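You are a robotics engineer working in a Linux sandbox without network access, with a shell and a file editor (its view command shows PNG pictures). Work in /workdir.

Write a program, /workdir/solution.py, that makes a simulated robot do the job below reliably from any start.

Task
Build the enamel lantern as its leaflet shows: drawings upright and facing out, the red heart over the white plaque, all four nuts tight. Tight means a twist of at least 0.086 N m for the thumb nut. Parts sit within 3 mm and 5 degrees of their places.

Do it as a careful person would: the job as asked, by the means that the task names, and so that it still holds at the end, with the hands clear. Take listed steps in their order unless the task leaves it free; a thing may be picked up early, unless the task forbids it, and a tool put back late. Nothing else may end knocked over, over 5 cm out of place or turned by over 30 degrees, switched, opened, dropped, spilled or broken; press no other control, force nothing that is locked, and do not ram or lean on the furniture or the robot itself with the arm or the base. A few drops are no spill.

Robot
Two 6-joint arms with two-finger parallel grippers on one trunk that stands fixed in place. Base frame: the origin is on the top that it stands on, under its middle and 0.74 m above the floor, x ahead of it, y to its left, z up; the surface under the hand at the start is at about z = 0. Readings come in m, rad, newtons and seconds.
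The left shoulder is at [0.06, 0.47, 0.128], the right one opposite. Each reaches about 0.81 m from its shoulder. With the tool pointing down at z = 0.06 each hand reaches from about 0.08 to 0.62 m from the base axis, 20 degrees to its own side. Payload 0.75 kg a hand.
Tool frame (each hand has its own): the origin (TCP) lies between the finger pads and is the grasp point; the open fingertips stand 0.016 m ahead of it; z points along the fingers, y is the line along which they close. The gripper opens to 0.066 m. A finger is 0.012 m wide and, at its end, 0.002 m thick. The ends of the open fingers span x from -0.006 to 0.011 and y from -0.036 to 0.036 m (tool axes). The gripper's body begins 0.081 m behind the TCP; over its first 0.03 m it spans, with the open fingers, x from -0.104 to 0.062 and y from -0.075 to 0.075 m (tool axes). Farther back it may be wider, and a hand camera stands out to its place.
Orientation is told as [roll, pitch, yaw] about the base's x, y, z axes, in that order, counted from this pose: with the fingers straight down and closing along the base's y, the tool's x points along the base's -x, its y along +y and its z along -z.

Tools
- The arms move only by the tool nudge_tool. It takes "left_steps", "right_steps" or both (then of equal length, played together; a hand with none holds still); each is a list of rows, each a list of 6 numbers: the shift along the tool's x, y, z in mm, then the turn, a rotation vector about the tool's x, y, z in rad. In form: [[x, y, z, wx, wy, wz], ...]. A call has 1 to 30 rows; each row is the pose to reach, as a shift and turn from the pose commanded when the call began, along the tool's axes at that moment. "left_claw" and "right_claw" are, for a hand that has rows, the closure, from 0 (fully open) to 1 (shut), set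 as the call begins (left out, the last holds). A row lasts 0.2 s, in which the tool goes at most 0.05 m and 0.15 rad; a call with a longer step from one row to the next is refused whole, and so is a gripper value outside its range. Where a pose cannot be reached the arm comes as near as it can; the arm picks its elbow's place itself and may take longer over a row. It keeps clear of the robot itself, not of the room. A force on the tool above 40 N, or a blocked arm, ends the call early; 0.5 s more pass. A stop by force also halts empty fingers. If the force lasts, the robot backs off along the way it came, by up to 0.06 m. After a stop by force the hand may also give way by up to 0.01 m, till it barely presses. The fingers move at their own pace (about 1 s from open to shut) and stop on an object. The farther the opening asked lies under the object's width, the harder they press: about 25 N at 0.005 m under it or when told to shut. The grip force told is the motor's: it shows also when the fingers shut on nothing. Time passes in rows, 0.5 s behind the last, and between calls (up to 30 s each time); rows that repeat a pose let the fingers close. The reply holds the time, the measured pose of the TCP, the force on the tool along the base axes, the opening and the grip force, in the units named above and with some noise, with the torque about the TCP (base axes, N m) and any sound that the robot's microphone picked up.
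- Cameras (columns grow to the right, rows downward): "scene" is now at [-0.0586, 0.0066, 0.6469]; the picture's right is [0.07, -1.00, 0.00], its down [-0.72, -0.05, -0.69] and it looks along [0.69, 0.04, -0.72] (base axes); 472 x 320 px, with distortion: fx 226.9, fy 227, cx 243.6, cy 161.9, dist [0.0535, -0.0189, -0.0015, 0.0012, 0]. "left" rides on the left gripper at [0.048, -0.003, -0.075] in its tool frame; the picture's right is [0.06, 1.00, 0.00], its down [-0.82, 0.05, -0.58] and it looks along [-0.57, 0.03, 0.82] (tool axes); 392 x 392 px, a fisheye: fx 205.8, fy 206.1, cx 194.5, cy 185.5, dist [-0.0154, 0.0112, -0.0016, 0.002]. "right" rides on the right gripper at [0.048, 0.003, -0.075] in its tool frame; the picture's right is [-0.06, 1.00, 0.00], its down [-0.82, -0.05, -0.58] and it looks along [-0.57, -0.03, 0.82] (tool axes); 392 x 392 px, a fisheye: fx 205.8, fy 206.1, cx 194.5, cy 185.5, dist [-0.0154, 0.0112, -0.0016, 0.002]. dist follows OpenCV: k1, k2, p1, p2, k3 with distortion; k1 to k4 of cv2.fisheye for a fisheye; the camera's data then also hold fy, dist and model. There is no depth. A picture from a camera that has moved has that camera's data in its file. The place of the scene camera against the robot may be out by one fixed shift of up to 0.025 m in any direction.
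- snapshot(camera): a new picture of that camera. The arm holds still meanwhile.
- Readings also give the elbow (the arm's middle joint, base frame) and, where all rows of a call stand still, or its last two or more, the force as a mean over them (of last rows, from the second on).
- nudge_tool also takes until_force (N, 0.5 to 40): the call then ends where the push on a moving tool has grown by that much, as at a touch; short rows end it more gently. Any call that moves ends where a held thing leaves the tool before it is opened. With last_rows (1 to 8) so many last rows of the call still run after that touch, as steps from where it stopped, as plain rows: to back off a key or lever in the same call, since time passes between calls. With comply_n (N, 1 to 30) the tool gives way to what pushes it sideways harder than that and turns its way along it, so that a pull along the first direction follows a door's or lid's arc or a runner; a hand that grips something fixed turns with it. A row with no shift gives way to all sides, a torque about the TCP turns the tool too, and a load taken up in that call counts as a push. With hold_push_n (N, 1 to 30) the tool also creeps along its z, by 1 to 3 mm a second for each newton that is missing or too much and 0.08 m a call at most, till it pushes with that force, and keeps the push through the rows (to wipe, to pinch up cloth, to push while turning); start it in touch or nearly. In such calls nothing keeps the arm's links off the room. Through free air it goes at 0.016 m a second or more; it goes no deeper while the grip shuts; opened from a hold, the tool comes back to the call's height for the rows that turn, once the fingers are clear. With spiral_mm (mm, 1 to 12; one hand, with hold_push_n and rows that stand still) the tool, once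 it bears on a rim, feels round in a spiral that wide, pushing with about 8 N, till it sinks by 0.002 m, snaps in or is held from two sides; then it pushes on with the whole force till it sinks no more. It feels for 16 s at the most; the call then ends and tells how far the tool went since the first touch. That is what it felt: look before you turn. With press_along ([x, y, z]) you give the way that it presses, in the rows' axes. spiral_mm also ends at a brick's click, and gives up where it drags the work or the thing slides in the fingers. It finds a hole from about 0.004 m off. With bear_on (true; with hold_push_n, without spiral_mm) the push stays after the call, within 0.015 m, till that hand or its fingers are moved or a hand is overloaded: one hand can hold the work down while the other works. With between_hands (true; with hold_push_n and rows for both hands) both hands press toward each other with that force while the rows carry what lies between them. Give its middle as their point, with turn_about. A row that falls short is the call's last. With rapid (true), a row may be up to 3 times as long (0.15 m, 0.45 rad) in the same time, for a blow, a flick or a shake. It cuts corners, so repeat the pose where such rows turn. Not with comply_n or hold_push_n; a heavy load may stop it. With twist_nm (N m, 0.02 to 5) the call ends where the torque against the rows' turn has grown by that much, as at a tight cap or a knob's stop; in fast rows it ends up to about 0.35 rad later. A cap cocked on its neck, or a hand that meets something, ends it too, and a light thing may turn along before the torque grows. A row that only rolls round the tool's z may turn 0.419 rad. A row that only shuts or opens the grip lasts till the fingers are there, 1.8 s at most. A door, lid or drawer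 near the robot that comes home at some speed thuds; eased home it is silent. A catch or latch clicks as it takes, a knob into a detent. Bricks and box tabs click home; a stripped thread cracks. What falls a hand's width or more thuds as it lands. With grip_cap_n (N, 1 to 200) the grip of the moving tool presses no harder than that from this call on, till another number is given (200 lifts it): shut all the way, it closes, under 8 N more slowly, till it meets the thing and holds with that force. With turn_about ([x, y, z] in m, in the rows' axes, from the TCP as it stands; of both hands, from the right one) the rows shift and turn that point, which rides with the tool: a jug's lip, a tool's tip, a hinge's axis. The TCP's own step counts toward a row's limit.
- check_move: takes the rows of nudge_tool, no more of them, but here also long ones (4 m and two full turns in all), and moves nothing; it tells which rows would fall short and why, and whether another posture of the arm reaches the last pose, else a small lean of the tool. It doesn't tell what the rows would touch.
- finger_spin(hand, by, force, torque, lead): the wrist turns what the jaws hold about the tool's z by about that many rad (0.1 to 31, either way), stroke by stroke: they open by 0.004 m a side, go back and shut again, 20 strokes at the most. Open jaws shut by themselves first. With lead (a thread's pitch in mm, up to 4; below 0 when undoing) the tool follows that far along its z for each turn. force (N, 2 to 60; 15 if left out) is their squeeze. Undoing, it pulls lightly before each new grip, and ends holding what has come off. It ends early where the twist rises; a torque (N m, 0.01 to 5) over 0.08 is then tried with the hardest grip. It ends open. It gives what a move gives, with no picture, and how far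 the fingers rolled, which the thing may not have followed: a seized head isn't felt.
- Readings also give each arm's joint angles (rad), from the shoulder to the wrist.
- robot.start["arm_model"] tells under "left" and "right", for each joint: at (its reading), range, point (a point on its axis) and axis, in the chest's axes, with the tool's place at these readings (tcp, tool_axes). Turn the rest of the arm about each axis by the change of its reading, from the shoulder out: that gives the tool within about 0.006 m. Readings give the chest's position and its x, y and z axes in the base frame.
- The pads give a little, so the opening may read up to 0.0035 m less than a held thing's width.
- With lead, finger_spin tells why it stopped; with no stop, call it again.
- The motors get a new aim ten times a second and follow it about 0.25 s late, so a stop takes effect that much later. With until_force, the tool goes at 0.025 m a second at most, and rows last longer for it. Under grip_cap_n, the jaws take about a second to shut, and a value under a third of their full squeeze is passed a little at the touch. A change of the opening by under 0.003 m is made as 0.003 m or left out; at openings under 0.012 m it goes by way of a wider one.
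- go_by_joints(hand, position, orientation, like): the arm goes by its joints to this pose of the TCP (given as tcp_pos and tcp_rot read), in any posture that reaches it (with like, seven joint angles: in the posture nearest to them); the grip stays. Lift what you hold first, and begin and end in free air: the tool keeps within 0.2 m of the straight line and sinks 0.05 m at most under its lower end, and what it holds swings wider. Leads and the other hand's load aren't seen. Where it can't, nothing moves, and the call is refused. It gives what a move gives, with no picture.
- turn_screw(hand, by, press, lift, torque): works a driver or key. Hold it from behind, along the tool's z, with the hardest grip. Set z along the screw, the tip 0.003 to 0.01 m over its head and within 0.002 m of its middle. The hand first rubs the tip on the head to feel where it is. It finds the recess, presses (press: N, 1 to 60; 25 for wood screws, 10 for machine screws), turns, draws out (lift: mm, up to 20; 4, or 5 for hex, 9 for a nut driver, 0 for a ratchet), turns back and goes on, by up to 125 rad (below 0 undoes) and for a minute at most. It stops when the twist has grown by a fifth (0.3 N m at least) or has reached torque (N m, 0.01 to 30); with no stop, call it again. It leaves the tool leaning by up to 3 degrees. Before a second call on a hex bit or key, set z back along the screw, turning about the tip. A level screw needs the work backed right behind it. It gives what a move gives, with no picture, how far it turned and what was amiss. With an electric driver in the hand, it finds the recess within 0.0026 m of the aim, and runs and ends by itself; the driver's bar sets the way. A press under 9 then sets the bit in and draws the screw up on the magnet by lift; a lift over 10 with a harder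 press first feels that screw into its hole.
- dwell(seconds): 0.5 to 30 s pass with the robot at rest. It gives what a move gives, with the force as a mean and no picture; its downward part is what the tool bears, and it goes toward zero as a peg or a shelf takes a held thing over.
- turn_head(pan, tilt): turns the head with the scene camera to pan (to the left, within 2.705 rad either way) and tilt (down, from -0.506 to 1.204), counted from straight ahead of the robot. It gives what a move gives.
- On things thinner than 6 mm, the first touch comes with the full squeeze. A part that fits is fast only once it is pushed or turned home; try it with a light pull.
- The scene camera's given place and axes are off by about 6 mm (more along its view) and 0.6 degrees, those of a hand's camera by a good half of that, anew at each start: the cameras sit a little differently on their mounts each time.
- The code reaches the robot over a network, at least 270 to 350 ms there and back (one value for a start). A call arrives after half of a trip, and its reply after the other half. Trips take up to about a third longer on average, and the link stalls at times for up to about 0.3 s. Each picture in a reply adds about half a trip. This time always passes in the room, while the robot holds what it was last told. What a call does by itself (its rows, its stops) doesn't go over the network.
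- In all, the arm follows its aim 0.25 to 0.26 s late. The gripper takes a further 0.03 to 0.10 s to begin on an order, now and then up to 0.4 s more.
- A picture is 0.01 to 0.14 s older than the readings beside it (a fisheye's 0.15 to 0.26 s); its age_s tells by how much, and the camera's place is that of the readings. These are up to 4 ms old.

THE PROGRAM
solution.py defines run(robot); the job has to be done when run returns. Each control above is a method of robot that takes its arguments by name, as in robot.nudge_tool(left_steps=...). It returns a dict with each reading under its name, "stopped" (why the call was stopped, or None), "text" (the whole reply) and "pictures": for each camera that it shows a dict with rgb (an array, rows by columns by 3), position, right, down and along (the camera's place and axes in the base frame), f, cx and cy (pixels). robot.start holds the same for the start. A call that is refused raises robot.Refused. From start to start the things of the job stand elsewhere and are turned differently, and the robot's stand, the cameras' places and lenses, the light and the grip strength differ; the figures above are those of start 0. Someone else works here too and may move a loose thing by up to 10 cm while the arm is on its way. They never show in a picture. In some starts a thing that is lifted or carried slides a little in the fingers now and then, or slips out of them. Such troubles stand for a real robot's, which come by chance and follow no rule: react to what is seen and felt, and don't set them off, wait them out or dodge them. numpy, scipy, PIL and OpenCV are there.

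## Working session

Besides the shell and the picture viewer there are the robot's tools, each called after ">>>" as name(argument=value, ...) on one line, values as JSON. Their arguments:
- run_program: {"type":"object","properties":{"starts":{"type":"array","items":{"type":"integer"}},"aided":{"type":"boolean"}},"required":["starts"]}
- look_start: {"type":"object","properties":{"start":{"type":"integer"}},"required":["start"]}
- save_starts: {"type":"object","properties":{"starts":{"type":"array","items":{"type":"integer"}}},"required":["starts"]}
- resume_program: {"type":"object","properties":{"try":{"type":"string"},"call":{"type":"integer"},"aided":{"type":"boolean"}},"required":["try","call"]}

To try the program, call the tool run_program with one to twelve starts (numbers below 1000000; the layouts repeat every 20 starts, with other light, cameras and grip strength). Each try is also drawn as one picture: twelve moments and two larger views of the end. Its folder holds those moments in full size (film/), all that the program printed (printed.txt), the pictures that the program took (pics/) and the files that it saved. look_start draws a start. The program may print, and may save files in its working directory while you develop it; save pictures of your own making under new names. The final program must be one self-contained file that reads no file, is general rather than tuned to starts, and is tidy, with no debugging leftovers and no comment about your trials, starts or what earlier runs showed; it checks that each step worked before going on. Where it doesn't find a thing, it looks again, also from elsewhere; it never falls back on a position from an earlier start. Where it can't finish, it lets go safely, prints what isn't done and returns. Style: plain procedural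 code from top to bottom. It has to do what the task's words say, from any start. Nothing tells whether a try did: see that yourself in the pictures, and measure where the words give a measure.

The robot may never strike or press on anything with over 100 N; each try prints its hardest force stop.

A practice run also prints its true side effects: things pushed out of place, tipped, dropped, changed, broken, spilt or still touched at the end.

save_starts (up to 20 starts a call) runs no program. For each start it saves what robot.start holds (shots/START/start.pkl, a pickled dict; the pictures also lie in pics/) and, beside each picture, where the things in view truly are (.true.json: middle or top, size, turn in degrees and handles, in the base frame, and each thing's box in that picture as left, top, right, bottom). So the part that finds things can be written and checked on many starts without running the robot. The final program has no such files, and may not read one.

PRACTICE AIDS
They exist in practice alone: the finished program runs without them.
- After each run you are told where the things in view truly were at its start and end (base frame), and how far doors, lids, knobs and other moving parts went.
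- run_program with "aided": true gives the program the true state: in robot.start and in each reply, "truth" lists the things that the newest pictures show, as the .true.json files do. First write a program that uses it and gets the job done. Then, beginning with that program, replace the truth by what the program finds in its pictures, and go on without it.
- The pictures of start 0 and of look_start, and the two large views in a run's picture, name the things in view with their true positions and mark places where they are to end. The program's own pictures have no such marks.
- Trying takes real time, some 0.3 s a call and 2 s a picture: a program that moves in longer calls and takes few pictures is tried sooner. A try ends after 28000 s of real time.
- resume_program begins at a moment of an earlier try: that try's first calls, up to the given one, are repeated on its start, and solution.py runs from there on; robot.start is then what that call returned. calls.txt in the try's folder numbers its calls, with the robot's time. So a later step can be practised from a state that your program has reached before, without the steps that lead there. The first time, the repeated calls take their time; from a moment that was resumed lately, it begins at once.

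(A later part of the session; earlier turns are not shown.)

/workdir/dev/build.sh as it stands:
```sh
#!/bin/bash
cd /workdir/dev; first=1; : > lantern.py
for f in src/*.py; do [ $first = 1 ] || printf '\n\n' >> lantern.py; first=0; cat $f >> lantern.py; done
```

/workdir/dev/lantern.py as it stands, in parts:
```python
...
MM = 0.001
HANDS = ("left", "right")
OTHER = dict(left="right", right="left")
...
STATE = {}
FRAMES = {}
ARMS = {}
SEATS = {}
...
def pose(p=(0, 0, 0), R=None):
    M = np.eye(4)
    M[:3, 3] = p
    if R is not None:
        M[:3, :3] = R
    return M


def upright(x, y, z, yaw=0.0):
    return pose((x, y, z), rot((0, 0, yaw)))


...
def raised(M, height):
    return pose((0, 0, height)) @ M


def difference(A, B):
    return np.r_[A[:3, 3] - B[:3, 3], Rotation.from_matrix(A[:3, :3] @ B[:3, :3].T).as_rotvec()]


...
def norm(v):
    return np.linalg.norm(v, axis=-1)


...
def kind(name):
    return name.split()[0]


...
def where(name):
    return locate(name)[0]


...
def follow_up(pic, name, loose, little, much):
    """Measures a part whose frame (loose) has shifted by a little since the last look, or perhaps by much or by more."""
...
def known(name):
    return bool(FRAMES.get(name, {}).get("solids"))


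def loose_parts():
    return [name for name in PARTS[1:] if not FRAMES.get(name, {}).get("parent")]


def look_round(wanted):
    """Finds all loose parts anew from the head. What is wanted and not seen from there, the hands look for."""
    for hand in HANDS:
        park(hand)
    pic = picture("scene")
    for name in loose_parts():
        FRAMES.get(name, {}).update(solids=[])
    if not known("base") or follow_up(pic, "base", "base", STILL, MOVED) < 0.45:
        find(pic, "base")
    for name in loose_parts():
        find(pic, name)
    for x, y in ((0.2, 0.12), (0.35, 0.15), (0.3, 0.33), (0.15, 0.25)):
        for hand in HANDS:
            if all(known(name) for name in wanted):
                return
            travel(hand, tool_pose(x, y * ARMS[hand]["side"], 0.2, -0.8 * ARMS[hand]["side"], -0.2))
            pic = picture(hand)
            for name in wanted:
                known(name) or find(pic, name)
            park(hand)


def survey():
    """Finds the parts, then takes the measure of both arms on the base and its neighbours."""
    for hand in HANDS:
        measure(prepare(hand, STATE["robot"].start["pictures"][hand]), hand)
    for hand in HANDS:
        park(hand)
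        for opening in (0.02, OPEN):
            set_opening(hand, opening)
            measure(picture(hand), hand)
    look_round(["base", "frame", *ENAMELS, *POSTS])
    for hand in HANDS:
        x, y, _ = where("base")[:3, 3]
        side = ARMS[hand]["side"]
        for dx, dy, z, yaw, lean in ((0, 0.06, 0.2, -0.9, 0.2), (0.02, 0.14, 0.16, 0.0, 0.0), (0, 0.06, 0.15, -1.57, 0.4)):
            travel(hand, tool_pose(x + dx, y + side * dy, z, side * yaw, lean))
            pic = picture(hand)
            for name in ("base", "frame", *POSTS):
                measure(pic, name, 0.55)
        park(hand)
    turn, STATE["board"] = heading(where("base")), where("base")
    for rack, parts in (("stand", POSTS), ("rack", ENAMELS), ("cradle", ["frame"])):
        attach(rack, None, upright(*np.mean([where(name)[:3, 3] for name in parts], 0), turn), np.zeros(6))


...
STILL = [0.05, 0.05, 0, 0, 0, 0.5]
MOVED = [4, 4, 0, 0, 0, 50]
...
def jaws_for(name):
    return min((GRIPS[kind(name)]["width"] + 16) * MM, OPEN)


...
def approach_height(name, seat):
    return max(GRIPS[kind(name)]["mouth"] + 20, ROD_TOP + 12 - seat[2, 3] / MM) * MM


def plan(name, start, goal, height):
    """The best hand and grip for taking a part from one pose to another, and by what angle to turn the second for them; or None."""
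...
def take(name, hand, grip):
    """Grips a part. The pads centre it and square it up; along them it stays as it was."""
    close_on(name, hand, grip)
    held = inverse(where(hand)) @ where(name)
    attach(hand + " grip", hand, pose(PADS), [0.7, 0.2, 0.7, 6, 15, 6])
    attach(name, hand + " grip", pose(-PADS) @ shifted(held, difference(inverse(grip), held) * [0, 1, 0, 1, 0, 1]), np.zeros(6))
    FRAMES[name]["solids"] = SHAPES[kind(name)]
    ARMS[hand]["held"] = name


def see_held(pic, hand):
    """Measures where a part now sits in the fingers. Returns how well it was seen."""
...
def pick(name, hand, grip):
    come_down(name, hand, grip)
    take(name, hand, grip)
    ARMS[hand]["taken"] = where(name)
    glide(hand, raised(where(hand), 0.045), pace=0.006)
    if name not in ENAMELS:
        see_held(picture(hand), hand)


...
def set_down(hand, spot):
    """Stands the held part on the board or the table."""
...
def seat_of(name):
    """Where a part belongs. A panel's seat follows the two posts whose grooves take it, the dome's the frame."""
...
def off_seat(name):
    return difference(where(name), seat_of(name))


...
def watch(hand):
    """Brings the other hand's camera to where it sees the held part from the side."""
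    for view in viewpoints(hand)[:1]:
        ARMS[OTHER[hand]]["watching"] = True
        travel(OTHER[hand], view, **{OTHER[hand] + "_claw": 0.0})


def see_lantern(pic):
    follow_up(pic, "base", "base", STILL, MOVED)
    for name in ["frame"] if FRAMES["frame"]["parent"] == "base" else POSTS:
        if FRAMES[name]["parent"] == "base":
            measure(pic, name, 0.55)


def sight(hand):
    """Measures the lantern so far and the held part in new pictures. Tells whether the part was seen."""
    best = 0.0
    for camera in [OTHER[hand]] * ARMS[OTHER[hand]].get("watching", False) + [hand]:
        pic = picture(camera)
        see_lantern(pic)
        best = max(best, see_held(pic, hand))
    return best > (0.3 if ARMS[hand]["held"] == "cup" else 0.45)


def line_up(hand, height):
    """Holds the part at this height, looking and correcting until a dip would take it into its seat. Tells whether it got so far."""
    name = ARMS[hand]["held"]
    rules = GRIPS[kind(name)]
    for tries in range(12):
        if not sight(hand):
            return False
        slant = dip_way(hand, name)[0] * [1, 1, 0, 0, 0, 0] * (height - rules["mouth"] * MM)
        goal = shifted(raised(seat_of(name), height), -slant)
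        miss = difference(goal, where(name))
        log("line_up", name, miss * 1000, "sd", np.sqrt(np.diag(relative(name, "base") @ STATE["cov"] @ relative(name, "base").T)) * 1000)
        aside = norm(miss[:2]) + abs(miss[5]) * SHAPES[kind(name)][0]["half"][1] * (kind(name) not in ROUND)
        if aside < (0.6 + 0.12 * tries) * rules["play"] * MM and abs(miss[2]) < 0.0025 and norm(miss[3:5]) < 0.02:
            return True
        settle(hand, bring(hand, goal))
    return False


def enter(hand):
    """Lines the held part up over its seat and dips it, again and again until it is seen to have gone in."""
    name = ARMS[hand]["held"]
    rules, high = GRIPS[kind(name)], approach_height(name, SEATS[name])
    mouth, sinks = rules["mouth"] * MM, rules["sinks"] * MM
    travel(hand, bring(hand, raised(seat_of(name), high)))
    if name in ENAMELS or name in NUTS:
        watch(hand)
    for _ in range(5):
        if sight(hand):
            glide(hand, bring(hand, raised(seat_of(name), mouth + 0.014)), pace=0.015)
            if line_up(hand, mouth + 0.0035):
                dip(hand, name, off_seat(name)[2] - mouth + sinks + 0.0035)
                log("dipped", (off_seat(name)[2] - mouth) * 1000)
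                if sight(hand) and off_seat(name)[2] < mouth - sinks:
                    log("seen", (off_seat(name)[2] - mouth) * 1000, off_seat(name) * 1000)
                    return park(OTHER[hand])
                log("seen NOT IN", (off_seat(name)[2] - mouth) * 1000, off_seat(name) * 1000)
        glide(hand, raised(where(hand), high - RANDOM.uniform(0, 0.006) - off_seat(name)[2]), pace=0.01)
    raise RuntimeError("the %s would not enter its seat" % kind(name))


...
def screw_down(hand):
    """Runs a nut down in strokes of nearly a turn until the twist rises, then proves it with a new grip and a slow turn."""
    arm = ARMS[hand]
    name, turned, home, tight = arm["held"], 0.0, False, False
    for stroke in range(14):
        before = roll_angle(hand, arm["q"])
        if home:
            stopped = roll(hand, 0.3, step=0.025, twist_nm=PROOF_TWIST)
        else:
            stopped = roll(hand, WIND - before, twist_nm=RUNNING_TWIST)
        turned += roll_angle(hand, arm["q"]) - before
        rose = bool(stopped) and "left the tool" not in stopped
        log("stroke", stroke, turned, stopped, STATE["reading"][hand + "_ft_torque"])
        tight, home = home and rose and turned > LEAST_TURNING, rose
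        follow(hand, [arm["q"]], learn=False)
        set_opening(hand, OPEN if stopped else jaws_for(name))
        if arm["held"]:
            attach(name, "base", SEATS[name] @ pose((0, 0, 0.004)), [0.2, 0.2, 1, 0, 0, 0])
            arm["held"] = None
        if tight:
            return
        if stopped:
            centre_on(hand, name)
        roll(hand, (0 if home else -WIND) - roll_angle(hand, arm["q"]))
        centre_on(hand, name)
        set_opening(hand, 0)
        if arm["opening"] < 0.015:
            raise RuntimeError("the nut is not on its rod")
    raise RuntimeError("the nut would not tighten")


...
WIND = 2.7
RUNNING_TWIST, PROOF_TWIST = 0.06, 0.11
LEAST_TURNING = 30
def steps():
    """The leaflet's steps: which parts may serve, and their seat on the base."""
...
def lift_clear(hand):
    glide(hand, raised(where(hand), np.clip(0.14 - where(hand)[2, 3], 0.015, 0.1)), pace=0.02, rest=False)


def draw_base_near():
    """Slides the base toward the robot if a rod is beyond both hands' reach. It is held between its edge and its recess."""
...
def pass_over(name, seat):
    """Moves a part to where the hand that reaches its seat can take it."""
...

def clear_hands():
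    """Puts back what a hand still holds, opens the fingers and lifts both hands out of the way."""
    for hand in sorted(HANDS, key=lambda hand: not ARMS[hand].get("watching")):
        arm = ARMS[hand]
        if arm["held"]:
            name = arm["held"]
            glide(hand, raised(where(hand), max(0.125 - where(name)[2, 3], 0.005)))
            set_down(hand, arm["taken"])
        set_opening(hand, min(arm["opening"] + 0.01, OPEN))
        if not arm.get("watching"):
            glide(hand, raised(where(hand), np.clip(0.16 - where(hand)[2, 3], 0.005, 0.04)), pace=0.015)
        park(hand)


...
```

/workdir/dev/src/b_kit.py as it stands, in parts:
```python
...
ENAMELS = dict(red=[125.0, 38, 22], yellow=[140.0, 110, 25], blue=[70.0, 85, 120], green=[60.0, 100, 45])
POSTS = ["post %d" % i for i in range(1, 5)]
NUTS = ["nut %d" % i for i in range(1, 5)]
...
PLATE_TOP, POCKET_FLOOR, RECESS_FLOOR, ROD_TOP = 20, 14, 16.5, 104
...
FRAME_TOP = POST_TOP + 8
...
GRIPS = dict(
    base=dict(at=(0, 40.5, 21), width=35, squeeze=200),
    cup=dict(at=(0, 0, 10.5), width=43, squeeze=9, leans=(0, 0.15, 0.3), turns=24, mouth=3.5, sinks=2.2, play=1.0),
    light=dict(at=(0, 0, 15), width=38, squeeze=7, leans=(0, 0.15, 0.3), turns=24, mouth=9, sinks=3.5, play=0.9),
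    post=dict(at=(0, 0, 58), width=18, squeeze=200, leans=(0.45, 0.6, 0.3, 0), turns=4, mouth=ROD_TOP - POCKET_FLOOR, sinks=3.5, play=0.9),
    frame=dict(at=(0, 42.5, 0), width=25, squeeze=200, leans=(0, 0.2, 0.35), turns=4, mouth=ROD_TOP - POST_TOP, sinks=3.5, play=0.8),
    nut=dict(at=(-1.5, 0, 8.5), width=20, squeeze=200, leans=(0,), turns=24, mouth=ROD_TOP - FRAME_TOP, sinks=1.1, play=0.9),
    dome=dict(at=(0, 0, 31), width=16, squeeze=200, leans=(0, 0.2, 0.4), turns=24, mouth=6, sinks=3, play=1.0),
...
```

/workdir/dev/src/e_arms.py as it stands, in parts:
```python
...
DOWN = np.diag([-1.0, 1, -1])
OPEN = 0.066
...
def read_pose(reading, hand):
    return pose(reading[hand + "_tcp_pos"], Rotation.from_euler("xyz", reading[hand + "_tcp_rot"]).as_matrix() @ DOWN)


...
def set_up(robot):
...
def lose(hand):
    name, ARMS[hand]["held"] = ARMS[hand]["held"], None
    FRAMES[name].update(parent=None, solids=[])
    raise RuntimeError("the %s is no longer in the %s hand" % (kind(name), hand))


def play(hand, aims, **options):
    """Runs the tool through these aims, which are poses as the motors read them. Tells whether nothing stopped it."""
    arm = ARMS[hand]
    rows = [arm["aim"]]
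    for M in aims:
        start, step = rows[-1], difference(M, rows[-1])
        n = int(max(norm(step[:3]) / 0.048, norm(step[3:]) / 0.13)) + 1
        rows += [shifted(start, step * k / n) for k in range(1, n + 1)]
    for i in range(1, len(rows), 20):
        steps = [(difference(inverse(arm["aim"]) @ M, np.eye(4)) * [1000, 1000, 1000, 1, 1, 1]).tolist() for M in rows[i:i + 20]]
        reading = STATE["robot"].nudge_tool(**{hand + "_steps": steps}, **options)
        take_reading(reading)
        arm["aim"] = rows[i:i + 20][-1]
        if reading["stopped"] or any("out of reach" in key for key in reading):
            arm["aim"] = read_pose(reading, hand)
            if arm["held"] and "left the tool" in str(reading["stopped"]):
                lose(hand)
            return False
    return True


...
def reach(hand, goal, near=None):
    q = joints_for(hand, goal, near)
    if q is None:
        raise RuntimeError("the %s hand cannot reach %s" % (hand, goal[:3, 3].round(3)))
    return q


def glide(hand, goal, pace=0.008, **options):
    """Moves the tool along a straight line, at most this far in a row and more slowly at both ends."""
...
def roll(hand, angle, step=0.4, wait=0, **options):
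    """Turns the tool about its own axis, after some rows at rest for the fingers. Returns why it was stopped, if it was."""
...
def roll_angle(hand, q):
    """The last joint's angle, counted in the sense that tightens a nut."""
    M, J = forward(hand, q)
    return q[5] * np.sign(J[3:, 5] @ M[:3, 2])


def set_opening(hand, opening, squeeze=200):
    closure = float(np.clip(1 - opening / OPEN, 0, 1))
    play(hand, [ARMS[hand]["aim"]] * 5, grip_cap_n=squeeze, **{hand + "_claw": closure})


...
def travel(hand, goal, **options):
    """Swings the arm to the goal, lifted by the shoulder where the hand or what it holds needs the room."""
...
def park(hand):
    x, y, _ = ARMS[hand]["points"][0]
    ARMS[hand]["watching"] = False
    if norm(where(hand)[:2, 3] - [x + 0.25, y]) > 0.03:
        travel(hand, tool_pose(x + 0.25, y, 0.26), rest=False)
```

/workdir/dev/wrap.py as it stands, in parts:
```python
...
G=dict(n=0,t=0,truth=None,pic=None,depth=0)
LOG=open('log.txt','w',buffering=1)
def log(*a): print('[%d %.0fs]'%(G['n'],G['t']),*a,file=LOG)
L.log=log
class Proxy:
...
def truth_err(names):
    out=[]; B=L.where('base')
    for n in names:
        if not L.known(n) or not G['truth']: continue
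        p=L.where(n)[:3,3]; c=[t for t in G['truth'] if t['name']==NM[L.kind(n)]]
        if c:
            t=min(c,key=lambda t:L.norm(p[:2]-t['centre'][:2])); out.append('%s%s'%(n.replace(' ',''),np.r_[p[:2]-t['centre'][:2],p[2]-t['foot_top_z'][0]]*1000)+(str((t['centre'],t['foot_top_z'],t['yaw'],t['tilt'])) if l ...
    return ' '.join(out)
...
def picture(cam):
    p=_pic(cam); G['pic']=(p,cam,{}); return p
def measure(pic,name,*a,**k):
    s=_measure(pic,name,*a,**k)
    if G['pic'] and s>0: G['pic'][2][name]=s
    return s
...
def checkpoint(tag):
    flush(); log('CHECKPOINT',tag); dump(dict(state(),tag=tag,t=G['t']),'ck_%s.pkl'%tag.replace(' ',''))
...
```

```bash
cd /workdir; cat dev/lg.sh; ls runs/031_start8 runs/026_start4; bash dev/lg.sh 031_start8 "stroke|centre|true|seen|dipped|FAIL|CHECK|plan|placed|!!" 230 | head -120; cat runs/031_start8/printed.txt | head
```

```text
#!/bin/bash
R=${1:-$(ls /workdir/runs | tail -1)}; echo $R
grep -E "${2:-line_up|seen|home|placed|CHECK|FAIL|!!|rror|^\[[0-9 s]*\] base|plan|cpu}" /workdir/runs/$R/log.txt | sed -E 's/ +/ /g; s/\[ /[/g' | cut -c1-${3:-150}
runs/026_start4:
calls.txt
ck_blue8.pkl
ck_cup0.pkl
ck_end.pkl
ck_frame10.pkl
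ck_green9.pkl
ck_light1.pkl
ck_post2.pkl
ck_post3.pkl
ck_post4.pkl
ck_post5.pkl
ck_red7.pkl
ck_yellow6.pkl
film
film.png
log.txt
ov
pics
printed.txt
solution.py

runs/031_start8:
calls.txt
ck_dome15.pkl
ck_end.pkl
ck_nut11.pkl
ck_nut12.pkl
film
film.png
log.txt
ov
pics
printed.txt
solution.py
031_start8
[183 0s] CHECKPOINT nut11
[183 0s] plan nut 2 right [176.5 70.6 23.5 0. 0. 1309. ]
[209 457s] dipped -0.6301720969470398
[211 457s] seen -1.191503942086552 [-0.7 0.3 5.8 -8.1 11.8 1.1]
[214 471s] stroke 0 5.401640368999152 None [-0.07, 0.06, 0.09]
[218 479s] centre [-1.8 0.8 -7.3 8.4 -13.3 0. ] nut [0. 0. 4.3] 0.6444847333879307
[220 483s] centre [-0.1 0.6 0.6 2.6 0.8 -0. ] nut [0.1 0. 5.4] 0.6300785621641926
[220 483s] true base[2.7 0.1 -0.6]([0.238, -0.04, 0.057], [0.006, 0.109], -89.0, 0) nut2[3.1 0.4 1.7]([0.279, -0.081, 0.114], [0.106, 0.123], -80.0, 0)
[222 491s] stroke 1 10.784264103293605 None [-0.08, 0.12, 0.06]
[226 499s] centre [-2.8 -0.4 0. -4.5 2.2 -0. ] nut [0.1 0. 5.4] 0.4105952450407494
[228 504s] centre [0.7 0.2 -0.5 2.5 -4.1 0. ] nut [0.1 0. 3.5] 0.5344586956435998
[228 504s] true base[2.8 0.1 -0.6]([0.238, -0.04, 0.057], [0.006, 0.109], -89.0, 0) nut2[2.2 -0.6 0.9]([0.28, -0.08, 0.114], [0.105, 0.122], -24.0, 0)
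[230 513s] stroke 2 16.169245136628174 None [-0.08, 0.05, 0.04]
[234 520s] centre [-1.8 -1.1 -1.7 -6. 1. -0. ] nut [0.1 0. 3.6] 0.5049598054307708
[236 524s] centre [0.3 0. -0.1 0.8 -1.6 0. ] nut [0.1 0. 4.1] 0.6480472481872207
[236 524s] true base[2.9 0. -0.7]([0.238, -0.04, 0.057], [0.006, 0.109], -89.0, 0) nut2[2.3 0.3 1.5]([0.28, -0.081, 0.113], [0.105, 0.121], 28.0, 0)
[238 533s] stroke 3 21.54933722679195 None [0.04, -0.15, 0.08]
[242 540s] centre [-2.4 -0.8 -0.6 -5.8 4.7 -0. ] nut [0.1 -0. 3.4] 0.49433254910173846
[244 544s] centre [-0.7 -1.3 0. -6.3 1.8 -0. ] nut [0.2 -0. 3.5] 0.641496117295018
[244 544s] true base[2.9 0.9 -0.6]([0.238, -0.041, 0.057], [0.006, 0.109], -89.0, 0) nut2[3.4 0.2 1.9]([0.279, -0.081, 0.112], [0.104, 0.121], 79.0, 0)
[246 552s] stroke 4 26.917748620323522 None [-0.01, -0.07, 0.06]
[250 559s] centre [-1.4 -0.6 -0.4 -4.2 2.2 -0. ] nut [0.2 -0. 3. ] 0.6229956214015621
[250 559s] true base[2.9 0.9 -0.6]([0.238, -0.041, 0.057], [0.006, 0.109], -89.0, 0) nut2[2.4 0.2 2.4]([0.28, -0.081, 0.112], [0.103, 0.12], 131.0, 0)
[252 567s] stroke 5 32.30025441865641 None [0.09, -0.11, 0.1]
[256 574s] centre [-1.1 -1.2 -0.5 -7.7 -1.5 -0. ] nut [0.2 -0. 2.4] 0.5998110242206094
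[256 574s] true base[2.9 0.8 -0.6]([0.238, -0.041, 0.057], [0.006, 0.109], -90.0, 0) nut2[2.4 1.1 1.7]([0.28, -0.082, 0.111], [0.103, 0.119], -174.0, 0)
[258 584s] stroke 6 37.68725148124134 None [0.01, 0.03, 0.1]
[262 591s] centre [-1.5 -0.1 -0.9 -1.9 -1.1 -0. ] nut [0.2 -0. 1.8] 0.4817335937732443
[262 591s] true base[2.9 0.8 -0.6]([0.238, -0.041, 0.057], [0.006, 0.109], -90.0, 0) nut2[3.4 1. 2.2]([0.279, -0.082, 0.11], [0.102, 0.118], -122.0, 0)
[264 596s] !! nudge_tool stopped in row 3 (right hand): the torque grew by the amount asked; the commanded pose is now the measured one []
[264 596s] stroke 7 38.54871339191244 stopped in row 3 (right hand): the torque grew by the amount asked; the commanded pose is now the measured one [0.05, -0.09, -0.12]
[267 600s] centre [-1.9 1.3 -1.8 4.7 -1.9 -0. ] nut [0.2 0. 3. ] 0.6877878136245493
[269 604s] centre [0.9 -1.2 0.5 -4.3 -3.7 0. ] nut [0.2 0. 2.9] 0.6237462833594807
[269 604s] true base[3.9 0.1 -0.6]([0.238, -0.041, 0.057], [0.006, 0.109], -90.0, 0) nut2[4.1 0.2 3.2]([0.279, -0.082, 0.11], [0.102, 0.118], -145.0, 0)
[271 606s] centre [1.9 -0.8 -0.3 -1.2 -6.4 0. ] nut [0.1 0.1 2.7] 0.5755031244008703
[273 611s] centre [1.4 -0. 0.9 3. -6.4 0. ] nut [0.1 0.1 2.4] 0.5411984933477674
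[273 611s] true base[3.9 -0. -0.6]([0.238, -0.041, 0.057], [0.006, 0.109], -90.0, 0) nut2[4. 0.1 2.8]([0.279, -0.082, 0.11], [0.102, 0.118], -145.0, 0)
[275 619s] !! nudge_tool stopped in row 12 (right hand): the torque grew by the amount asked; the commanded pose is now the measured one []
[275 619s] stroke 8 38.80986367881491 stopped in row 12 (right hand): the torque grew by the amount asked; the commanded pose is now the measured one [0.12, -0.06, -0.08]
[278 624s] CHECKPOINT nut12
[278 624s] plan pass nut 1 left [100. 60. 1.]
[298 676s] plan nut 1 right [100.9 58.3 19.2 -3.6 -2.5 1310.2]
[326 740s] dipped -1.2577378584856465
[328 740s] seen -1.3589266790889976 [-0.9 0.1 5.6 -9.5 6.9 14.5]
[331 751s] stroke 0 5.391886709073319 None [0.11, -0.02, 0.09]
[335 759s] centre [-2. 0. -7.3 11.9 -8.4 -0. ] nut [-0. 0. 4.1] 0.7384411829849545
[337 763s] centre [0.4 -0. -0.2 0.8 0.2 -0. ] nut [-0. 0. 4.7] 0.6542273813810108
[337 763s] true base[3.2 -3. -0.8]([0.237, -0.042, 0.057], [0.006, 0.109], -91.0, 0) nut1[2.9 -1.6 0.9]([0.195, -0.083, 0.114], [0.106, 0.123], -99.0, 0)
[339 772s] stroke 1 10.748348936704767 None [-0.03, -0.07, 0.08]
[343 780s] centre [-0.3 0.1 -0.5 -0. -1.6 0. ] nut [-0. 0. 5.2] 0.6413246737184509
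[343 780s] true base[4.8 -1.7 -0.8]([0.235, -0.043, 0.057], [0.006, 0.109], -91.0, 0) nut1[4.5 -1.3 2.5]([0.193, -0.083, 0.114], [0.105, 0.122], -44.0, 0)
[345 788s] stroke 2 16.132517251855596 None [0.07, -0.03, 0.07]
[349 796s] centre [-0.3 -0.7 -0.9 -2.2 -5.2 0. ] nut [-0. 0. 4.7] 0.6604322360129222
[349 796s] true base[4.7 -1.9 -0.8]([0.235, -0.043, 0.057], [0.006, 0.109], -91.0, 0) nut1[4.3 -1.5 2. ]([0.193, -0.083, 0.113], [0.105, 0.121], 7.0, 0)
[351 805s] stroke 3 21.52129463128049 None [0.08, 0.01, 0.01]
[355 812s] centre [0. -1.5 -1.4 -3.5 -3.8 0. ] nut [-0. 0. 4.2] 0.6947725970684075
[357 817s] centre [-0.2 0.4 0.5 4.8 -2.3 -0. ] nut [0. 0. 3.5] 0.6530944413725545
[357 817s] true base[4.1 -2.2 -0.8]([0.235, -0.043, 0.057], [0.006, 0.109], -91.0, 0) nut1[2.9 -1.9 1.7]([0.194, -0.083, 0.112], [0.104, 0.121], 56.0, 0)
[359 826s] stroke 4 26.899500911235258 None [-0.1, 0.04, 0.01]
[363 833s] centre [-1. -0.6 -0. -1.6 1.2 -0. ] nut [0. 0. 3.1] 0.6583146093259273
[363 833s] true base[4.1 -2.1 -0.8]([0.235, -0.043, 0.057], [0.006, 0.109], -91.0, 0) nut1[3.9 -1.8 2.3]([0.193, -0.083, 0.112], [0.103, 0.12], 109.0, 0)
[365 842s] stroke 5 32.29286618691144 None [-0.08, 0.01, 0.08]
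[369 849s] centre [-0.5 -1.2 -0.6 -2.2 3.3 0. ] nut [0. 0. 2.5] 0.7087145731718024
[369 849s] true base[4. -2.2 -0.8]([0.235, -0.043, 0.057], [0.006, 0.109], -91.0, 0) nut1[3.7 -1.8 1.7]([0.193, -0.083, 0.111], [0.103, 0.119], 161.0, 0)
[371 858s] stroke 6 37.671581006200164 None [-0.11, -0.07, 0.09]
[375 865s] centre [-0.9 -1.9 -1.4 -11.7 3.8 -0. ] nut [0. 0.1 1.2] 0.7481515363314062
[377 870s] centre [-0.1 -1.1 -0.5 -4.8 -0.5 -0. ] nut [0. 0.1 1.1] 0.7078105766973727
[377 870s] true base[2.6 -2. -0.8]([0.235, -0.042, 0.057], [0.006, 0.109], -92.0, 0) nut1[2.8 -2.1 1.4]([0.192, -0.081, 0.11], [0.102, 0.118], -147.0, 0)
[379 874s] !! nudge_tool stopped in row 3 (right hand): the torque grew by the amount asked; the commanded pose is now the measured one []
[379 874s] stroke 7 38.13096583259048 stopped in row 3 (right hand): the torque grew by the amount asked; the commanded pose is now the measured one [-0.02, 0.01, -0.09]
[382 878s] centre [-0.2 -0.1 -0.7 -4.7 -2. 0. ] nut [0. 0.1 1.5] 0.6284650015581938
[382 878s] true base[3.6 -1.7 -0.8]([0.234, -0.042, 0.057], [0.006, 0.109], -92.0, 0) nut1[2.9 -1.7 1.8]([0.192, -0.081, 0.11], [0.102, 0.118], -169.0, 0)
[384 880s] centre [0.2 -0.7 -1.1 -7.4 -0.1 -0. ] nut [0. 0.2 2.2] 0.5201254286348999
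[384 880s] true base[3.8 -1.5 -0.8]([0.234, -0.042, 0.057], [0.006, 0.109], -92.0, 0) nut1[3.1 -1.6 2.4]([0.192, -0.081, 0.11], [0.102, 0.118], -169.0, 0)
[386 888s] !! nudge_tool stopped in row 12 (right hand): the torque grew by the amount asked; the commanded pose is now the measured one []
[386 888s] stroke 8 38.42481282275717 stopped in row 12 (right hand): the torque grew by the amount asked; the commanded pose is now the measured one [0.16, 0.01, 0.05]
[389 894s] CHECKPOINT dome15
[389 894s] plan dome left [166.4 347.3 44.2 0. 0. -785.4]
[420 967s] dipped -5.660492610952439
[421 967s] seen -6.014548234508721 [-0.5 -1.7 -0. 7.9 2. -9.6]
[425 975s] placed [-0.2 -1.2 0. 0.1 0.2 0. ] 0.5902144357621887
[432 991s] CHECKPOINT end
```

```bash
cd /workdir; grep -h "pic " runs/026_start4/log.txt | cut -c1-150 | awk 'NR%2==0' | head -70; grep -h cpu runs/02[67]*/log.txt; tail -3 runs/026_start4/calls.txt | cut -c1-200; tail -3 runs/031_start8/calls.txt | cut -c1-200
```

```text
[5 9s] pic left left=0.91
[10 19s] pic right right=0.96
[14 30s] pic left base=0.80 frame=0.79 post1=0.85 post2=0.88 post3=0.83
[19 42s] pic left base=0.75 frame=0.71 post1=0.88
[25 58s] pic right base=0.80 frame=0.46
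[32 80s] pic left cup=0.59
[38 93s] pic left cup=0.66
[42 101s] pic left base=0.61 cup=0.44
[46 110s] pic left base=0.59 cup=0.45
[50 119s] pic left base=0.59 cup=0.52
[54 128s] pic left base=0.61 cup=0.38
[58 137s] pic left base=0.61 cup=0.47
[62 146s] pic left base=0.69 cup=0.73
[66 154s] pic left base=0.61 cup=0.47
[70 164s] pic left base=0.61 cup=0.48
[74 172s] pic left base=0.63 cup=0.53
[78 182s] pic left base=0.67 cup=0.74
[82 190s] pic left base=0.62 cup=0.49
[86 198s] pic left base=0.61 cup=0.48
[93 214s] pic left light=0.91
[105 243s] pic scene base=0.71 frame=0.82 dome=0.66 light=0.96 red=0.88 blue=0.89 green=0.85 yellow=0.85 post1=0.86 post2=0.81 post3=0.79 post4=0.77 n
[110 258s] pic left light=0.89
[116 274s] pic left base=0.70 light=0.71
[120 282s] pic left base=0.62 light=0.79
[124 290s] pic left base=0.62 light=0.78
[128 299s] pic left base=0.61 light=0.83
[132 307s] pic left base=0.61 light=0.77
[136 316s] pic left base=0.61 light=0.77
[142 327s] pic left base=0.62 light=0.88
[148 339s] pic left post4=0.78
[154 354s] pic left base=0.76 post4=0.78
[158 361s] pic left base=0.74 post4=0.78
[162 369s] pic left base=0.77 post4=0.79
[166 378s] pic left base=0.76 post4=0.78
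[175 399s] pic left base=0.65 post4=0.66
[180 408s] pic left post3=0.77
[187 426s] pic left base=0.73 post4=0.82 post3=0.70
[191 433s] pic left base=0.77 post4=0.85 post3=0.73
[195 441s] pic left base=0.76 post4=0.84 post3=0.74
[199 449s] pic left base=0.78 post4=0.86 post3=0.70
[209 473s] pic left post2=0.80
[215 486s] pic left post2=0.77
[219 492s] pic left base=0.77 post3=0.76 post2=0.78
[223 500s] pic left base=0.78 post3=0.73 post2=0.78
[227 509s] pic left base=0.78 post3=0.76 post2=0.78
[236 530s] pic left base=0.77 post2=0.68
[241 538s] pic left post1=0.82
[247 552s] pic left base=0.81 post2=0.82 post4=0.73 post1=0.74
[251 558s] pic left base=0.82 post2=0.82 post4=0.74 post1=0.72
[255 567s] pic left base=0.81 post2=0.83 post4=0.72 post1=0.70
[259 575s] pic left base=0.83 post2=0.85 post4=0.76 post1=0.70
[273 610s] pic right yellow=0.71
[284 641s] pic right base=0.69 post1=0.58 post2=0.65 post3=0.63 post4=0.27 yellow=0.65
[287 645s] pic right base=0.70 post1=0.62 post2=0.64 post3=0.75 post4=0.19 yellow=0.63
[290 650s] pic right base=0.68 post1=0.60 post2=0.65 post3=0.74 post4=0.20 yellow=0.67
[293 654s] pic right base=0.70 post1=0.65 post2=0.66 post3=0.47 post4=0.19 yellow=0.68
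[307 694s] pic right red=0.74
[318 729s] pic right base=0.73 post1=0.65 post2=0.72 post3=0.24 post4=0.60 red=0.65
[321 732s] pic right base=0.76 post1=0.67 post2=0.70 post3=0.21 post4=0.59 red=0.66
[324 738s] pic right base=0.78 post1=0.72 post2=0.72 post3=0.27 post4=0.59 red=0.66
[327 743s] pic right base=0.79 post1=0.56 post2=0.70 post3=0.18 post4=0.52 red=0.66
[330 748s] pic right base=0.81 post1=0.61 post2=0.73 post3=0.24 post4=0.54 red=0.68
[333 753s] pic right base=0.71 post1=0.76 post2=0.75 post3=0.27 post4=0.61 red=0.71
[336 758s] pic right base=0.68 post1=0.64 post2=0.74 post3=0.26 post4=0.62 red=0.64
[339 764s] pic right base=0.72 post1=0.69 post2=0.75 post3=0.27 post4=0.59 red=0.68
[342 769s] pic right base=0.80 post1=0.54 post2=0.70 post3=0.20 post4=0.55 red=0.68
[345 774s] pic right base=0.72 post1=0.66 post2=0.71 post3=0.24 post4=0.58 red=0.70
[348 778s] pic right base=0.75 post1=0.61 post2=0.72 post3=0.24 post4=0.57 red=0.72
[361 813s] pic right blue=0.71
[374 854s] pic right base=0.74 post1=0.35 post2=0.69 post3=0.46 post4=0.67 blue=0.65
[469 1057s] cpu 69.114568904
467 1055.1 s nudge_tool
468 1055.4 s snapshot
469 1057.1 s nudge_tool
430 987.3 s nudge_tool
431 989.1 s nudge_tool
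432 990.7 s nudge_tool
```

```bash
cd /workdir; grep -h "pic " runs/031_start8/log.txt | cut -c1-130 | sed -n '1,14p;56,80p'; grep -h "line_up" runs/031_start8/log.txt | sed -E 's/ +/ /g' | cut -c1-140; cat dev/slips.py; sed -n 1,200p runs/031_start8/printed.txt
```

```text
[185 402s] pic right nut2=0.68
[187 405s] pic right nut2=0.71
[193 422s] pic right nut2=0.84
[198 440s] pic left base=0.58 frame=0.60 nut2=0.78
[199 440s] pic right base=0.41 frame=0.47 nut2=0.82
[201 443s] pic left base=0.58 frame=0.62 nut2=0.51
[202 443s] pic right base=0.41 frame=0.44 nut2=0.86
[204 448s] pic left base=0.62 frame=0.59 nut2=0.53
[205 448s] pic right base=0.38 frame=0.46 nut2=0.68
[207 453s] pic left base=0.56 frame=0.58 nut2=0.47
[208 453s] pic right base=0.43 frame=0.36 nut2=0.75
[210 457s] pic left base=0.61 frame=0.53 nut2=0.58
[211 457s] pic right base=0.44 frame=0.51 nut2=0.63
[218 479s] pic right base=0.42 frame=0.54 nut2=0.64
[377 870s] pic right base=0.45 frame=0.54 nut1=0.71
[382 878s] pic right base=0.64 frame=0.31 nut1=0.63
[384 880s] pic right base=0.61 frame=0.39 nut1=0.52
[393 905s] pic left dome=0.77
[395 909s] pic left dome=0.76
[400 922s] pic left dome=0.80
[403 930s] pic left base=0.49 frame=0.34 dome=0.55
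[405 932s] pic left base=0.57 frame=0.44 dome=0.56
[407 937s] pic left base=0.46 frame=0.40 dome=0.55
[409 942s] pic left base=0.53 frame=0.45 dome=0.52
[411 946s] pic left base=0.51 frame=0.22 dome=0.55
[413 950s] pic left base=0.44 frame=0.29 dome=0.55
[415 955s] pic left base=0.58 frame=0.42 dome=0.52
[417 959s] pic left base=0.43 frame=0.33 dome=0.59
[419 964s] pic left base=0.48 frame=0.29 dome=0.58
[421 967s] pic left base=0.45 frame=0.29 dome=0.61
[425 975s] pic left base=0.51 dome=0.59
[202 443s] line_up nut 2 [ 0. -0.1 -12.3 -11.1 -1.6 6.9] sd [ 0.7 0.7 0.6 19.5 26.9 9.3]
[205 448s] line_up nut 2 [ 0. -2.3 -0.7 -3.9 5.1 -2.2] sd [ 0.7 0.7 0.8 26. 35.6 11.1]
[208 453s] line_up nut 2 [ 0.6 0.2 -1. 2. -7.6 1.7] sd [ 0.7 0.7 0.7 25.4 35.1 11.1]
[319 726s] line_up nut 1 [ -1.9 -2. -10.3 -5.1 -2.4 0.8] sd [ 1.4 0.7 0.8 12.2 12.6 15.7]
[322 731s] line_up nut 1 [ 3.3 0.4 0.8 4.7 -5. 5. ] sd [ 1.1 0.6 0.7 12.6 12.9 13.8]
[325 736s] line_up nut 1 [ -0.1 0.4 0.2 -2.4 -2.1 -15.6] sd [ 3.3 0.6 0.7 13. 13.1 39.9]
[405 932s] line_up dome [ 0.1 -3. -2.6 -22.3 3.3 5.6] sd [ 0.7 0.4 0.7 5.8 4.9 10.3]
[407 937s] line_up dome [ 0.5 -2.4 0.1 -6.3 0.5 1. ] sd [ 0.8 0.4 0.6 5.7 4.7 10.7]
[409 942s] line_up dome [-0.1 0.2 -5.1 0.9 -0.1 -1.6] sd [0.5 0.4 0.6 5.4 4.6 9.4]
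[411 946s] line_up dome [ 1.1 0.8 -1.4 0.3 -1.1 10.7] sd [ 0.6 0.4 0.6 5.1 4.5 10.5]
[413 950s] line_up dome [-1.2 -1.8 -0.5 -4.9 1.1 -3. ] sd [ 0.6 0.5 0.6 5.3 4.4 10.5]
[415 955s] line_up dome [ 0.2 -0.8 3.1 -3.2 1.2 -14.1] sd [ 0.5 0.4 0.5 5. 4.3 10.4]
[417 959s] line_up dome [-0. 1.6 0.9 16.1 2.8 0.6] sd [ 0.6 0.5 0.9 7.8 5.9 13. ]
[419 964s] line_up dome [ 0.3 -0.5 0.3 0.5 3.3 8.5] sd [ 0.7 0.5 0.7 6.1 5.5 12.6]
import sys,glob,pickle,os; sys.path.insert(0,'/workdir/dev')
import numpy as np
np.set_printoptions(precision=1,suppress=True,linewidth=200)
for run in sys.argv[1:]:
    run=os.path.basename(run); last={}; n=0
    for f in sorted(glob.glob(f'/workdir/runs/{run}/ov/*.pkl'),key=lambda f:int(os.path.basename(f)[:-4])):
        d=pickle.load(open(f,'rb'))
        for h,a in d['A'].items():
            if a['held']:
                e=d['S']['mean'][d['F'][h+' grip']['slot']]*1000; k=(h,a['held'],d['F'][a['held']]['local'].tobytes()); p=last.get(k,np.zeros(6)); last[k]=e; n+=1
                if np.abs(e-p)[:3].max()>1.8 or np.abs(e-p)[3:].max()>45: print(run,d['n'],h,a['held'],p,'->',e)
    print(run,'lifts',len(last),'pics',n)
```

```bash
cd /workdir; cp -r dev/src dev/src_031; python - <<'EOF'
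import re
def sub(path, old, new, count=1):
    s=open(path).read()
    assert s.count(old)>=1, (path, old)
    open(path,'w').write(s.replace(old,new,count))
g='dev/src/g_handling.py'; z='dev/src/z_run.py'; e='dev/src/e_arms.py'; f='dev/src/f_survey.py'; b='dev/src/b_kit.py'

sub(b,"mouth=ROD_TOP - FRAME_TOP, sinks=1.1","mouth=ROD_TOP - FRAME_TOP, sinks=0.6")

# a part that has left the fingers between calls
sub(e,'''        if reading["stopped"] or any("out of reach" in key for key in reading):
            arm["aim"] = read_pose(reading, hand)
            if arm["held"] and "left the tool" in str(reading["stopped"]):
                lose(hand)
            return False
    return True
''','''        stopped = reading["stopped"] or any("out of reach" in key for key in reading)
        if stopped:
            arm["aim"] = read_pose(reading, hand)
        if arm["held"] and ("left the tool" in str(stopped) or arm["opening"] / MM < GRIPS[kind(arm["held"])]["width"] - 8):
            lose(hand)
        if stopped:
            return False
    return True
''')

# survey
sub(f,'''    look_round(["base", "frame", *ENAMELS, *POSTS])
    for hand in HANDS:
        x, y, _''','''    look_for(["base", "frame", *ENAMELS, *POSTS])
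    for hand in HANDS:
        x, y, _''')
sub(f,'''def survey():''','''def look_for(wanted):
    for _ in range(3):
        look_round(wanted)
        if all(map(known, wanted)):
            return
    raise RuntimeError("nowhere to be seen: " + ", ".join(kind(name) for name in wanted if not known(name)))


def survey():''')

sub(g,'''def see_lantern(pic):
    follow_up(pic, "base", "base", STILL, MOVED)
    for name in ["frame"] if FRAMES["frame"]["parent"] == "base" else POSTS:
        if FRAMES[name]["parent"] == "base":
            measure(pic, name, 0.55)


def sight(hand):
    """Measures the lantern so far and the held part in new pictures. Tells whether the part was seen."""
    best = 0.0
    for camera in [OTHER[hand]] * ARMS[OTHER[hand]].get("watching", False) + [hand]:
        pic = picture(camera)
        see_lantern(pic)
        best = max(best, see_held(pic, hand))
    return best > (0.3 if ARMS[hand]["held"] == "cup" else 0.45)
''','''def see_lantern(pic):
    """Measures the lantern so far. Returns how well the clearest of its parts was seen."""
    tops = [name for name in ["frame", *NUTS] if fitted(name)] or [name for name in POSTS if fitted(name)]
    return max([follow_up(pic, "base", "base", STILL, MOVED)] + [measure(pic, name, 0.55) for name in tops])


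def sight(hand):
    """Measures the lantern so far and the held part in new pictures. Tells whether both were seen."""
    lantern, part = 0.0, 0.0
    for camera in [OTHER[hand]] * ARMS[OTHER[hand]].get("watching", False) + [hand]:
        pic = picture(camera)
        lantern = max(lantern, see_lantern(pic))
        part = max(part, see_held(pic, hand))
    return lantern > 0.38 and part > (0.3 if ARMS[hand]["held"] == "cup" else 0.45)
''')
sub(f,'''def loose_parts():''','''def fitted(name):
    return FRAMES.get(name, {}).get("parent") == "base"


def loose_parts():''')
sub(g,'''        if aside < (0.6 + 0.12 * tries) * rules["play"] * MM and abs(miss[2]) < 0.0025 and norm(miss[3:5]) < 0.02:''',
'''        if max(aside / (0.6 * rules["play"] * MM), abs(miss[2]) / 0.0025, norm(miss[3:5]) / 0.02) < 1 + 0.2 * tries and miss[2] < 0.0025:''')
sub(g,'''    if name in ENAMELS or name in NUTS:
        watch(hand)''','''    if name in (*ENAMELS, *NUTS, "dome"):
        watch(hand)''')
sub(g,'''                    log("seen", (off_seat(name)[2] - mouth) * 1000, off_seat(name) * 1000)''','''                    log("seen", (off_seat(name)[2] - mouth) * 1000, off_seat(name) * 1000, [name])''')
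sub(g,'''                log("seen NOT IN", (off_seat(name)[2] - mouth) * 1000, off_seat(name) * 1000)''','''                log("seen NOT IN", (off_seat(name)[2] - mouth) * 1000, off_seat(name) * 1000, [name])''')
sub(g,'''            stopped = roll(hand, 0.3, step=0.025, twist_nm=PROOF_TWIST)''','''            stopped = roll(hand, 0.5, step=0.03, twist_nm=PROOF_TWIST)''')
sub(g,'''        if arm["opening"] < 0.015:
            raise RuntimeError("the nut is not on its rod")''','''        if arm["opening"] < 0.015:
            FRAMES[name].update(parent=None, solids=[])
            raise RuntimeError("the nut is not on its rod")''')
sub(z,"0.06, 0.11","0.06, 0.1")

s=open(z).read()
i=s.index('def clear_hands')
s=s[:i]+'''def clear_hands(keep):
    """Lifts both hands out of the way. What a hand still holds it keeps, or else puts back."""
    for hand in sorted(HANDS, key=lambda hand: not ARMS[hand].get("watching")):
        arm = ARMS[hand]
        if arm["held"]:
            glide(hand, raised(where(hand), max(0.125 - where(arm["held"])[2, 3], 0.005)))
        if arm["held"] and not keep:
            set_down(hand, arm["taken"])
        if not arm["held"]:
            set_opening(hand, min(arm["opening"] + 0.01, OPEN))
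            if not arm.get("watching"):
                glide(hand, raised(where(hand), np.clip(0.16 - where(hand)[2, 3], 0.005, 0.04)), pace=0.015)
        park(hand)


def fetch(names, seat, attempt):
    """Takes up one of these parts with the hand and the grip that suit the seat. Returns its name and the hand."""
    free = [name for name in names if name in loose_parts()]
    if not any(map(known, free)):
        look_for(free[:1])
    found = sorted(filter(known, free), key=lambda name: where(name)[1, 3] * (1 if name in NUTS else -1))
    name = found[attempt // 2 % len(found)]
    for _ in range(2):
        route = plan(name, where(name), where("base") @ seat, approach_height(name, seat))
        if route:
            hand, grip, turn = route
            SEATS[name] = seat @ turn
            if name in NUTS:
                SEATS[name] = SEATS[name] @ upright(0, 0, 0, WIND + roll_angle(hand, reach(hand, seat_of(name) @ grip)))
            log("plan", name, hand, difference(where(name) @ grip, pose(R=DOWN)) * 1000)
            pick(name, hand, grip)
            return name, hand
        pass_over(name, seat)
    raise RuntimeError("no hand can take the %s to its seat" % kind(name))


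def fit(names, seat):
    """Fits one of these parts to the seat, looking round and going on where something goes wrong."""
    name, hand = None, None
    for attempt in range(7):
        try:
            if attempt:
                clear_hands(keep=attempt % 3)
                look_round(["base"])
            if not name or name in loose_parts():
                name, hand = fetch(names, seat, attempt)
            if fitted(name):
                travel(hand, raised(where(name) @ ARMS[hand]["grip"], 0.03), **{hand + "_claw": 1 - jaws_for(name) / OPEN})
                take(name, hand, ARMS[hand]["grip"])
            else:
                enter(hand)
            (screw_down if name in NUTS else lower)(hand)
            lift_clear(hand)
            return name
        except (RuntimeError, STATE["robot"].Refused) as trouble:
            print(trouble)
            log("FAIL", trouble)
    raise RuntimeError("could not fit the " + kind(names[0]))


def run(robot):
    set_up(robot)
    to_do = steps()
    try:
        survey()
        draw_base_near()
        while to_do:
            fit(*to_do[0])
            to_do.pop(0)
    except (RuntimeError, robot.Refused) as trouble:
        print(trouble)
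    for _ in range(2):
        try:
            clear_hands(keep=False)
            break
        except (RuntimeError, robot.Refused) as trouble:
            print(trouble)
    print("Not done: " + ", ".join(kind(names[0]) for names, _ in to_do) if to_do else "The lantern is built.")
'''
open(z,'w').write(s)
sub(g,'''    ARMS[hand]["held"] = name
''','''    ARMS[hand].update(held=name, grip=grip)
''')
sub('dev/wrap.py',"def log(*a): print('[%d %.0fs]'%(G['n'],G['t']),*a,file=LOG)","def log(*a): print('[%d %.0fs]'%(G['n'],G['t']),*[truth_err(['base']+x) if type(x)==list and x and type(x[0])==str else x for x in a],file=LOG)")
EOF
bash dev/build.sh; cat > solution.py <<'EOF'
import sys; sys.path.insert(0,'/workdir/dev')
from wrap import *
def run(robot):
    r=Proxy(robot); G['truth']=robot.start.get('truth'); t0=time.process_time(); w0=time.time()
    fit=L.fit; count=[0]
    def logged(names,seat):
        checkpoint('%s%d'%(L.kind(names[0]),count[0])); count[0]+=1; log('wall %.0f'%(time.time()-w0)); n=fit(names,seat); log('DONE',[n]); return n
    L.fit=logged
    try: L.run(r)
    except Exception: log(traceback.format_exc()); print(traceback.format_exc())
    checkpoint('end'); log('cpu',time.process_time()-t0,'wall',time.time()-w0)
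EOF
cp solution.py dev/sol_full.py; python -c "
import sys; sys.path.insert(0,'dev'); import lantern"; python -m pyflakes dev/lantern.py 2>/dev/null | head; cat dev/t_all.py; df -h /workdir | tail -1; du -sh runs/026_start4; free -g
```

```text
import sys; sys.path.insert(0,'/workdir/dev')
from t_plan import *
for s in eval(sys.argv[1]):
    world(s); out=[]; t0=time.time(); STATE['board']=where('base'); attach('cradle',None,where('frame'),[0]*6)
    attach('nut 4',None,where('base')@pose((-0.065,0.295,0)),[0]*6)
    rods = carry(where("base"), np.c_[CORNERS, np.zeros(4)] * MM)
    if np.min([norm(rods[:, :2] - arm["points"][0, :2]) for arm in ARMS.values()], 0).max() > 0.545:
        out.append('pull'+str(np.round([effort(h,'base',where('base')@grip_on('base',np.pi/2,0),0.11) for h in HANDS],1))); attach('base',None,pose((-0.037,0,0))@where('base'),[0]*6)
    for names,seat in steps():
        n=max([m for m in names if m in loose_parts()],key=lambda n:where(n)[1,3]*(-1 if n in NUTS else 1)); h=approach_height(n,seat); tag=n[:2]+':'
        p=plan(n,where(n),where('base')@seat,h)
        if not p:
            for i,spot in enumerate(shared_spots(n)[:40:4]):
                p=plan(n,where(n),spot,0.04) and plan(n,spot,where('base')@seat,h)
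                if p: tag+='via%d(%d,%d)'%(i,*spot[:2,3]*1000); break
        if not p: out.append(tag+'NONE'); SEATS[n]=seat; attach(n,'base',seat,[0]*6); continue
        hand,grip,turn=p; SEATS[n]=seat@turn; tag+='%s%.1f'%(hand[0],np.arccos(-grip[2,2]))
        if n in NUTS: SEATS[n]=SEATS[n]@upright(0,0,0,WIND+roll_angle(hand,reach(hand,seat_of(n)@grip)))
        if n in NUTS or n in ENAMELS:
            ARMS[hand]['q']=reach(hand,raised(seat_of(n)@grip,h)); ARMS[hand]['held']=n; attach(n,hand,inverse(grip),[0]*6); V=viewpoints(hand)
            tag+=' n%d'%len(V)+(' d%.0f'%(1000*norm((V[0]@FRAMES['left mount']['local'])[:3,3]-raised(seat_of(n),GRIPS[kind(n)]['mouth']*MM)[:3,3])) if V else '')+(' w%.1f'%roll_angle(hand,ARMS[hand]['q']) if n in NUTS else '')
        out.append(tag); attach(n,'base',SEATS[n],[0]*6)
    print(s,'%.0fs'%(time.time()-t0),'|'.join(out),flush=True)
/dev/vda        252G  2.9G   79G   4% /
150M	runs/026_start4
               total        used        free      shared  buff/cache   available
Mem:               3           0           3           0           0           3
Swap:              0           0           0
```

```bash
cd /workdir; cat > dev/ed.py <<'EOF'
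def sub(path, old, new, count=1):
    s=open(path).read()
    assert s.count(old)>=1, (path, old)
    open(path,'w').write(s.replace(old,new,count))
P='/workdir/dev/src/'
a,b,c,d,e,f,g,z=[P+n+'.py' for n in 'a_geometry b_kit c_filter d_seeing e_arms f_survey g_handling z_run'.split()]
EOF
cd dev; python - <<'EOF'
from ed import *
sub(f,'''follow_up(pic, "base", "base", STILL, MOVED) < 0.45''','''see_lantern(pic) < 0.45''')
sub(z,'''                look_round(["base"])''','''                look_for(["base"])''')
sub(g,'''    name, turned, home, tight = arm["held"], 0.0, False, False
''','''    name, home = arm["held"], False
    nut = FRAMES[name]
''')
sub(g,'''        turned += roll''','''        nut["turned"] += roll''')
sub(g,'''log("stroke", stroke, turned,''','''log("stroke", stroke, nut["turned"],''')
sub(g,'''home and rose and turned > LEAST''','''home and rose and nut["turned"] > LEAST''')
sub(g,'''            FRAMES[name].update(parent=None, solids=[])
            raise RuntimeError("the nut is not''','''            nut.update(parent=None, solids=[])
            raise RuntimeError("the nut is not''')
sub(g,'''    ARMS[hand]["taken"] = where(name)
''','''    FRAMES[name].update(taken=where(name), turned=0.0)
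''')
sub(z,'''set_down(hand, arm["taken"])''','''set_down(hand, FRAMES[arm["held"]]["taken"])''')
EOF
bash build.sh; python -c "import lantern"
```

```text
(no output)
```

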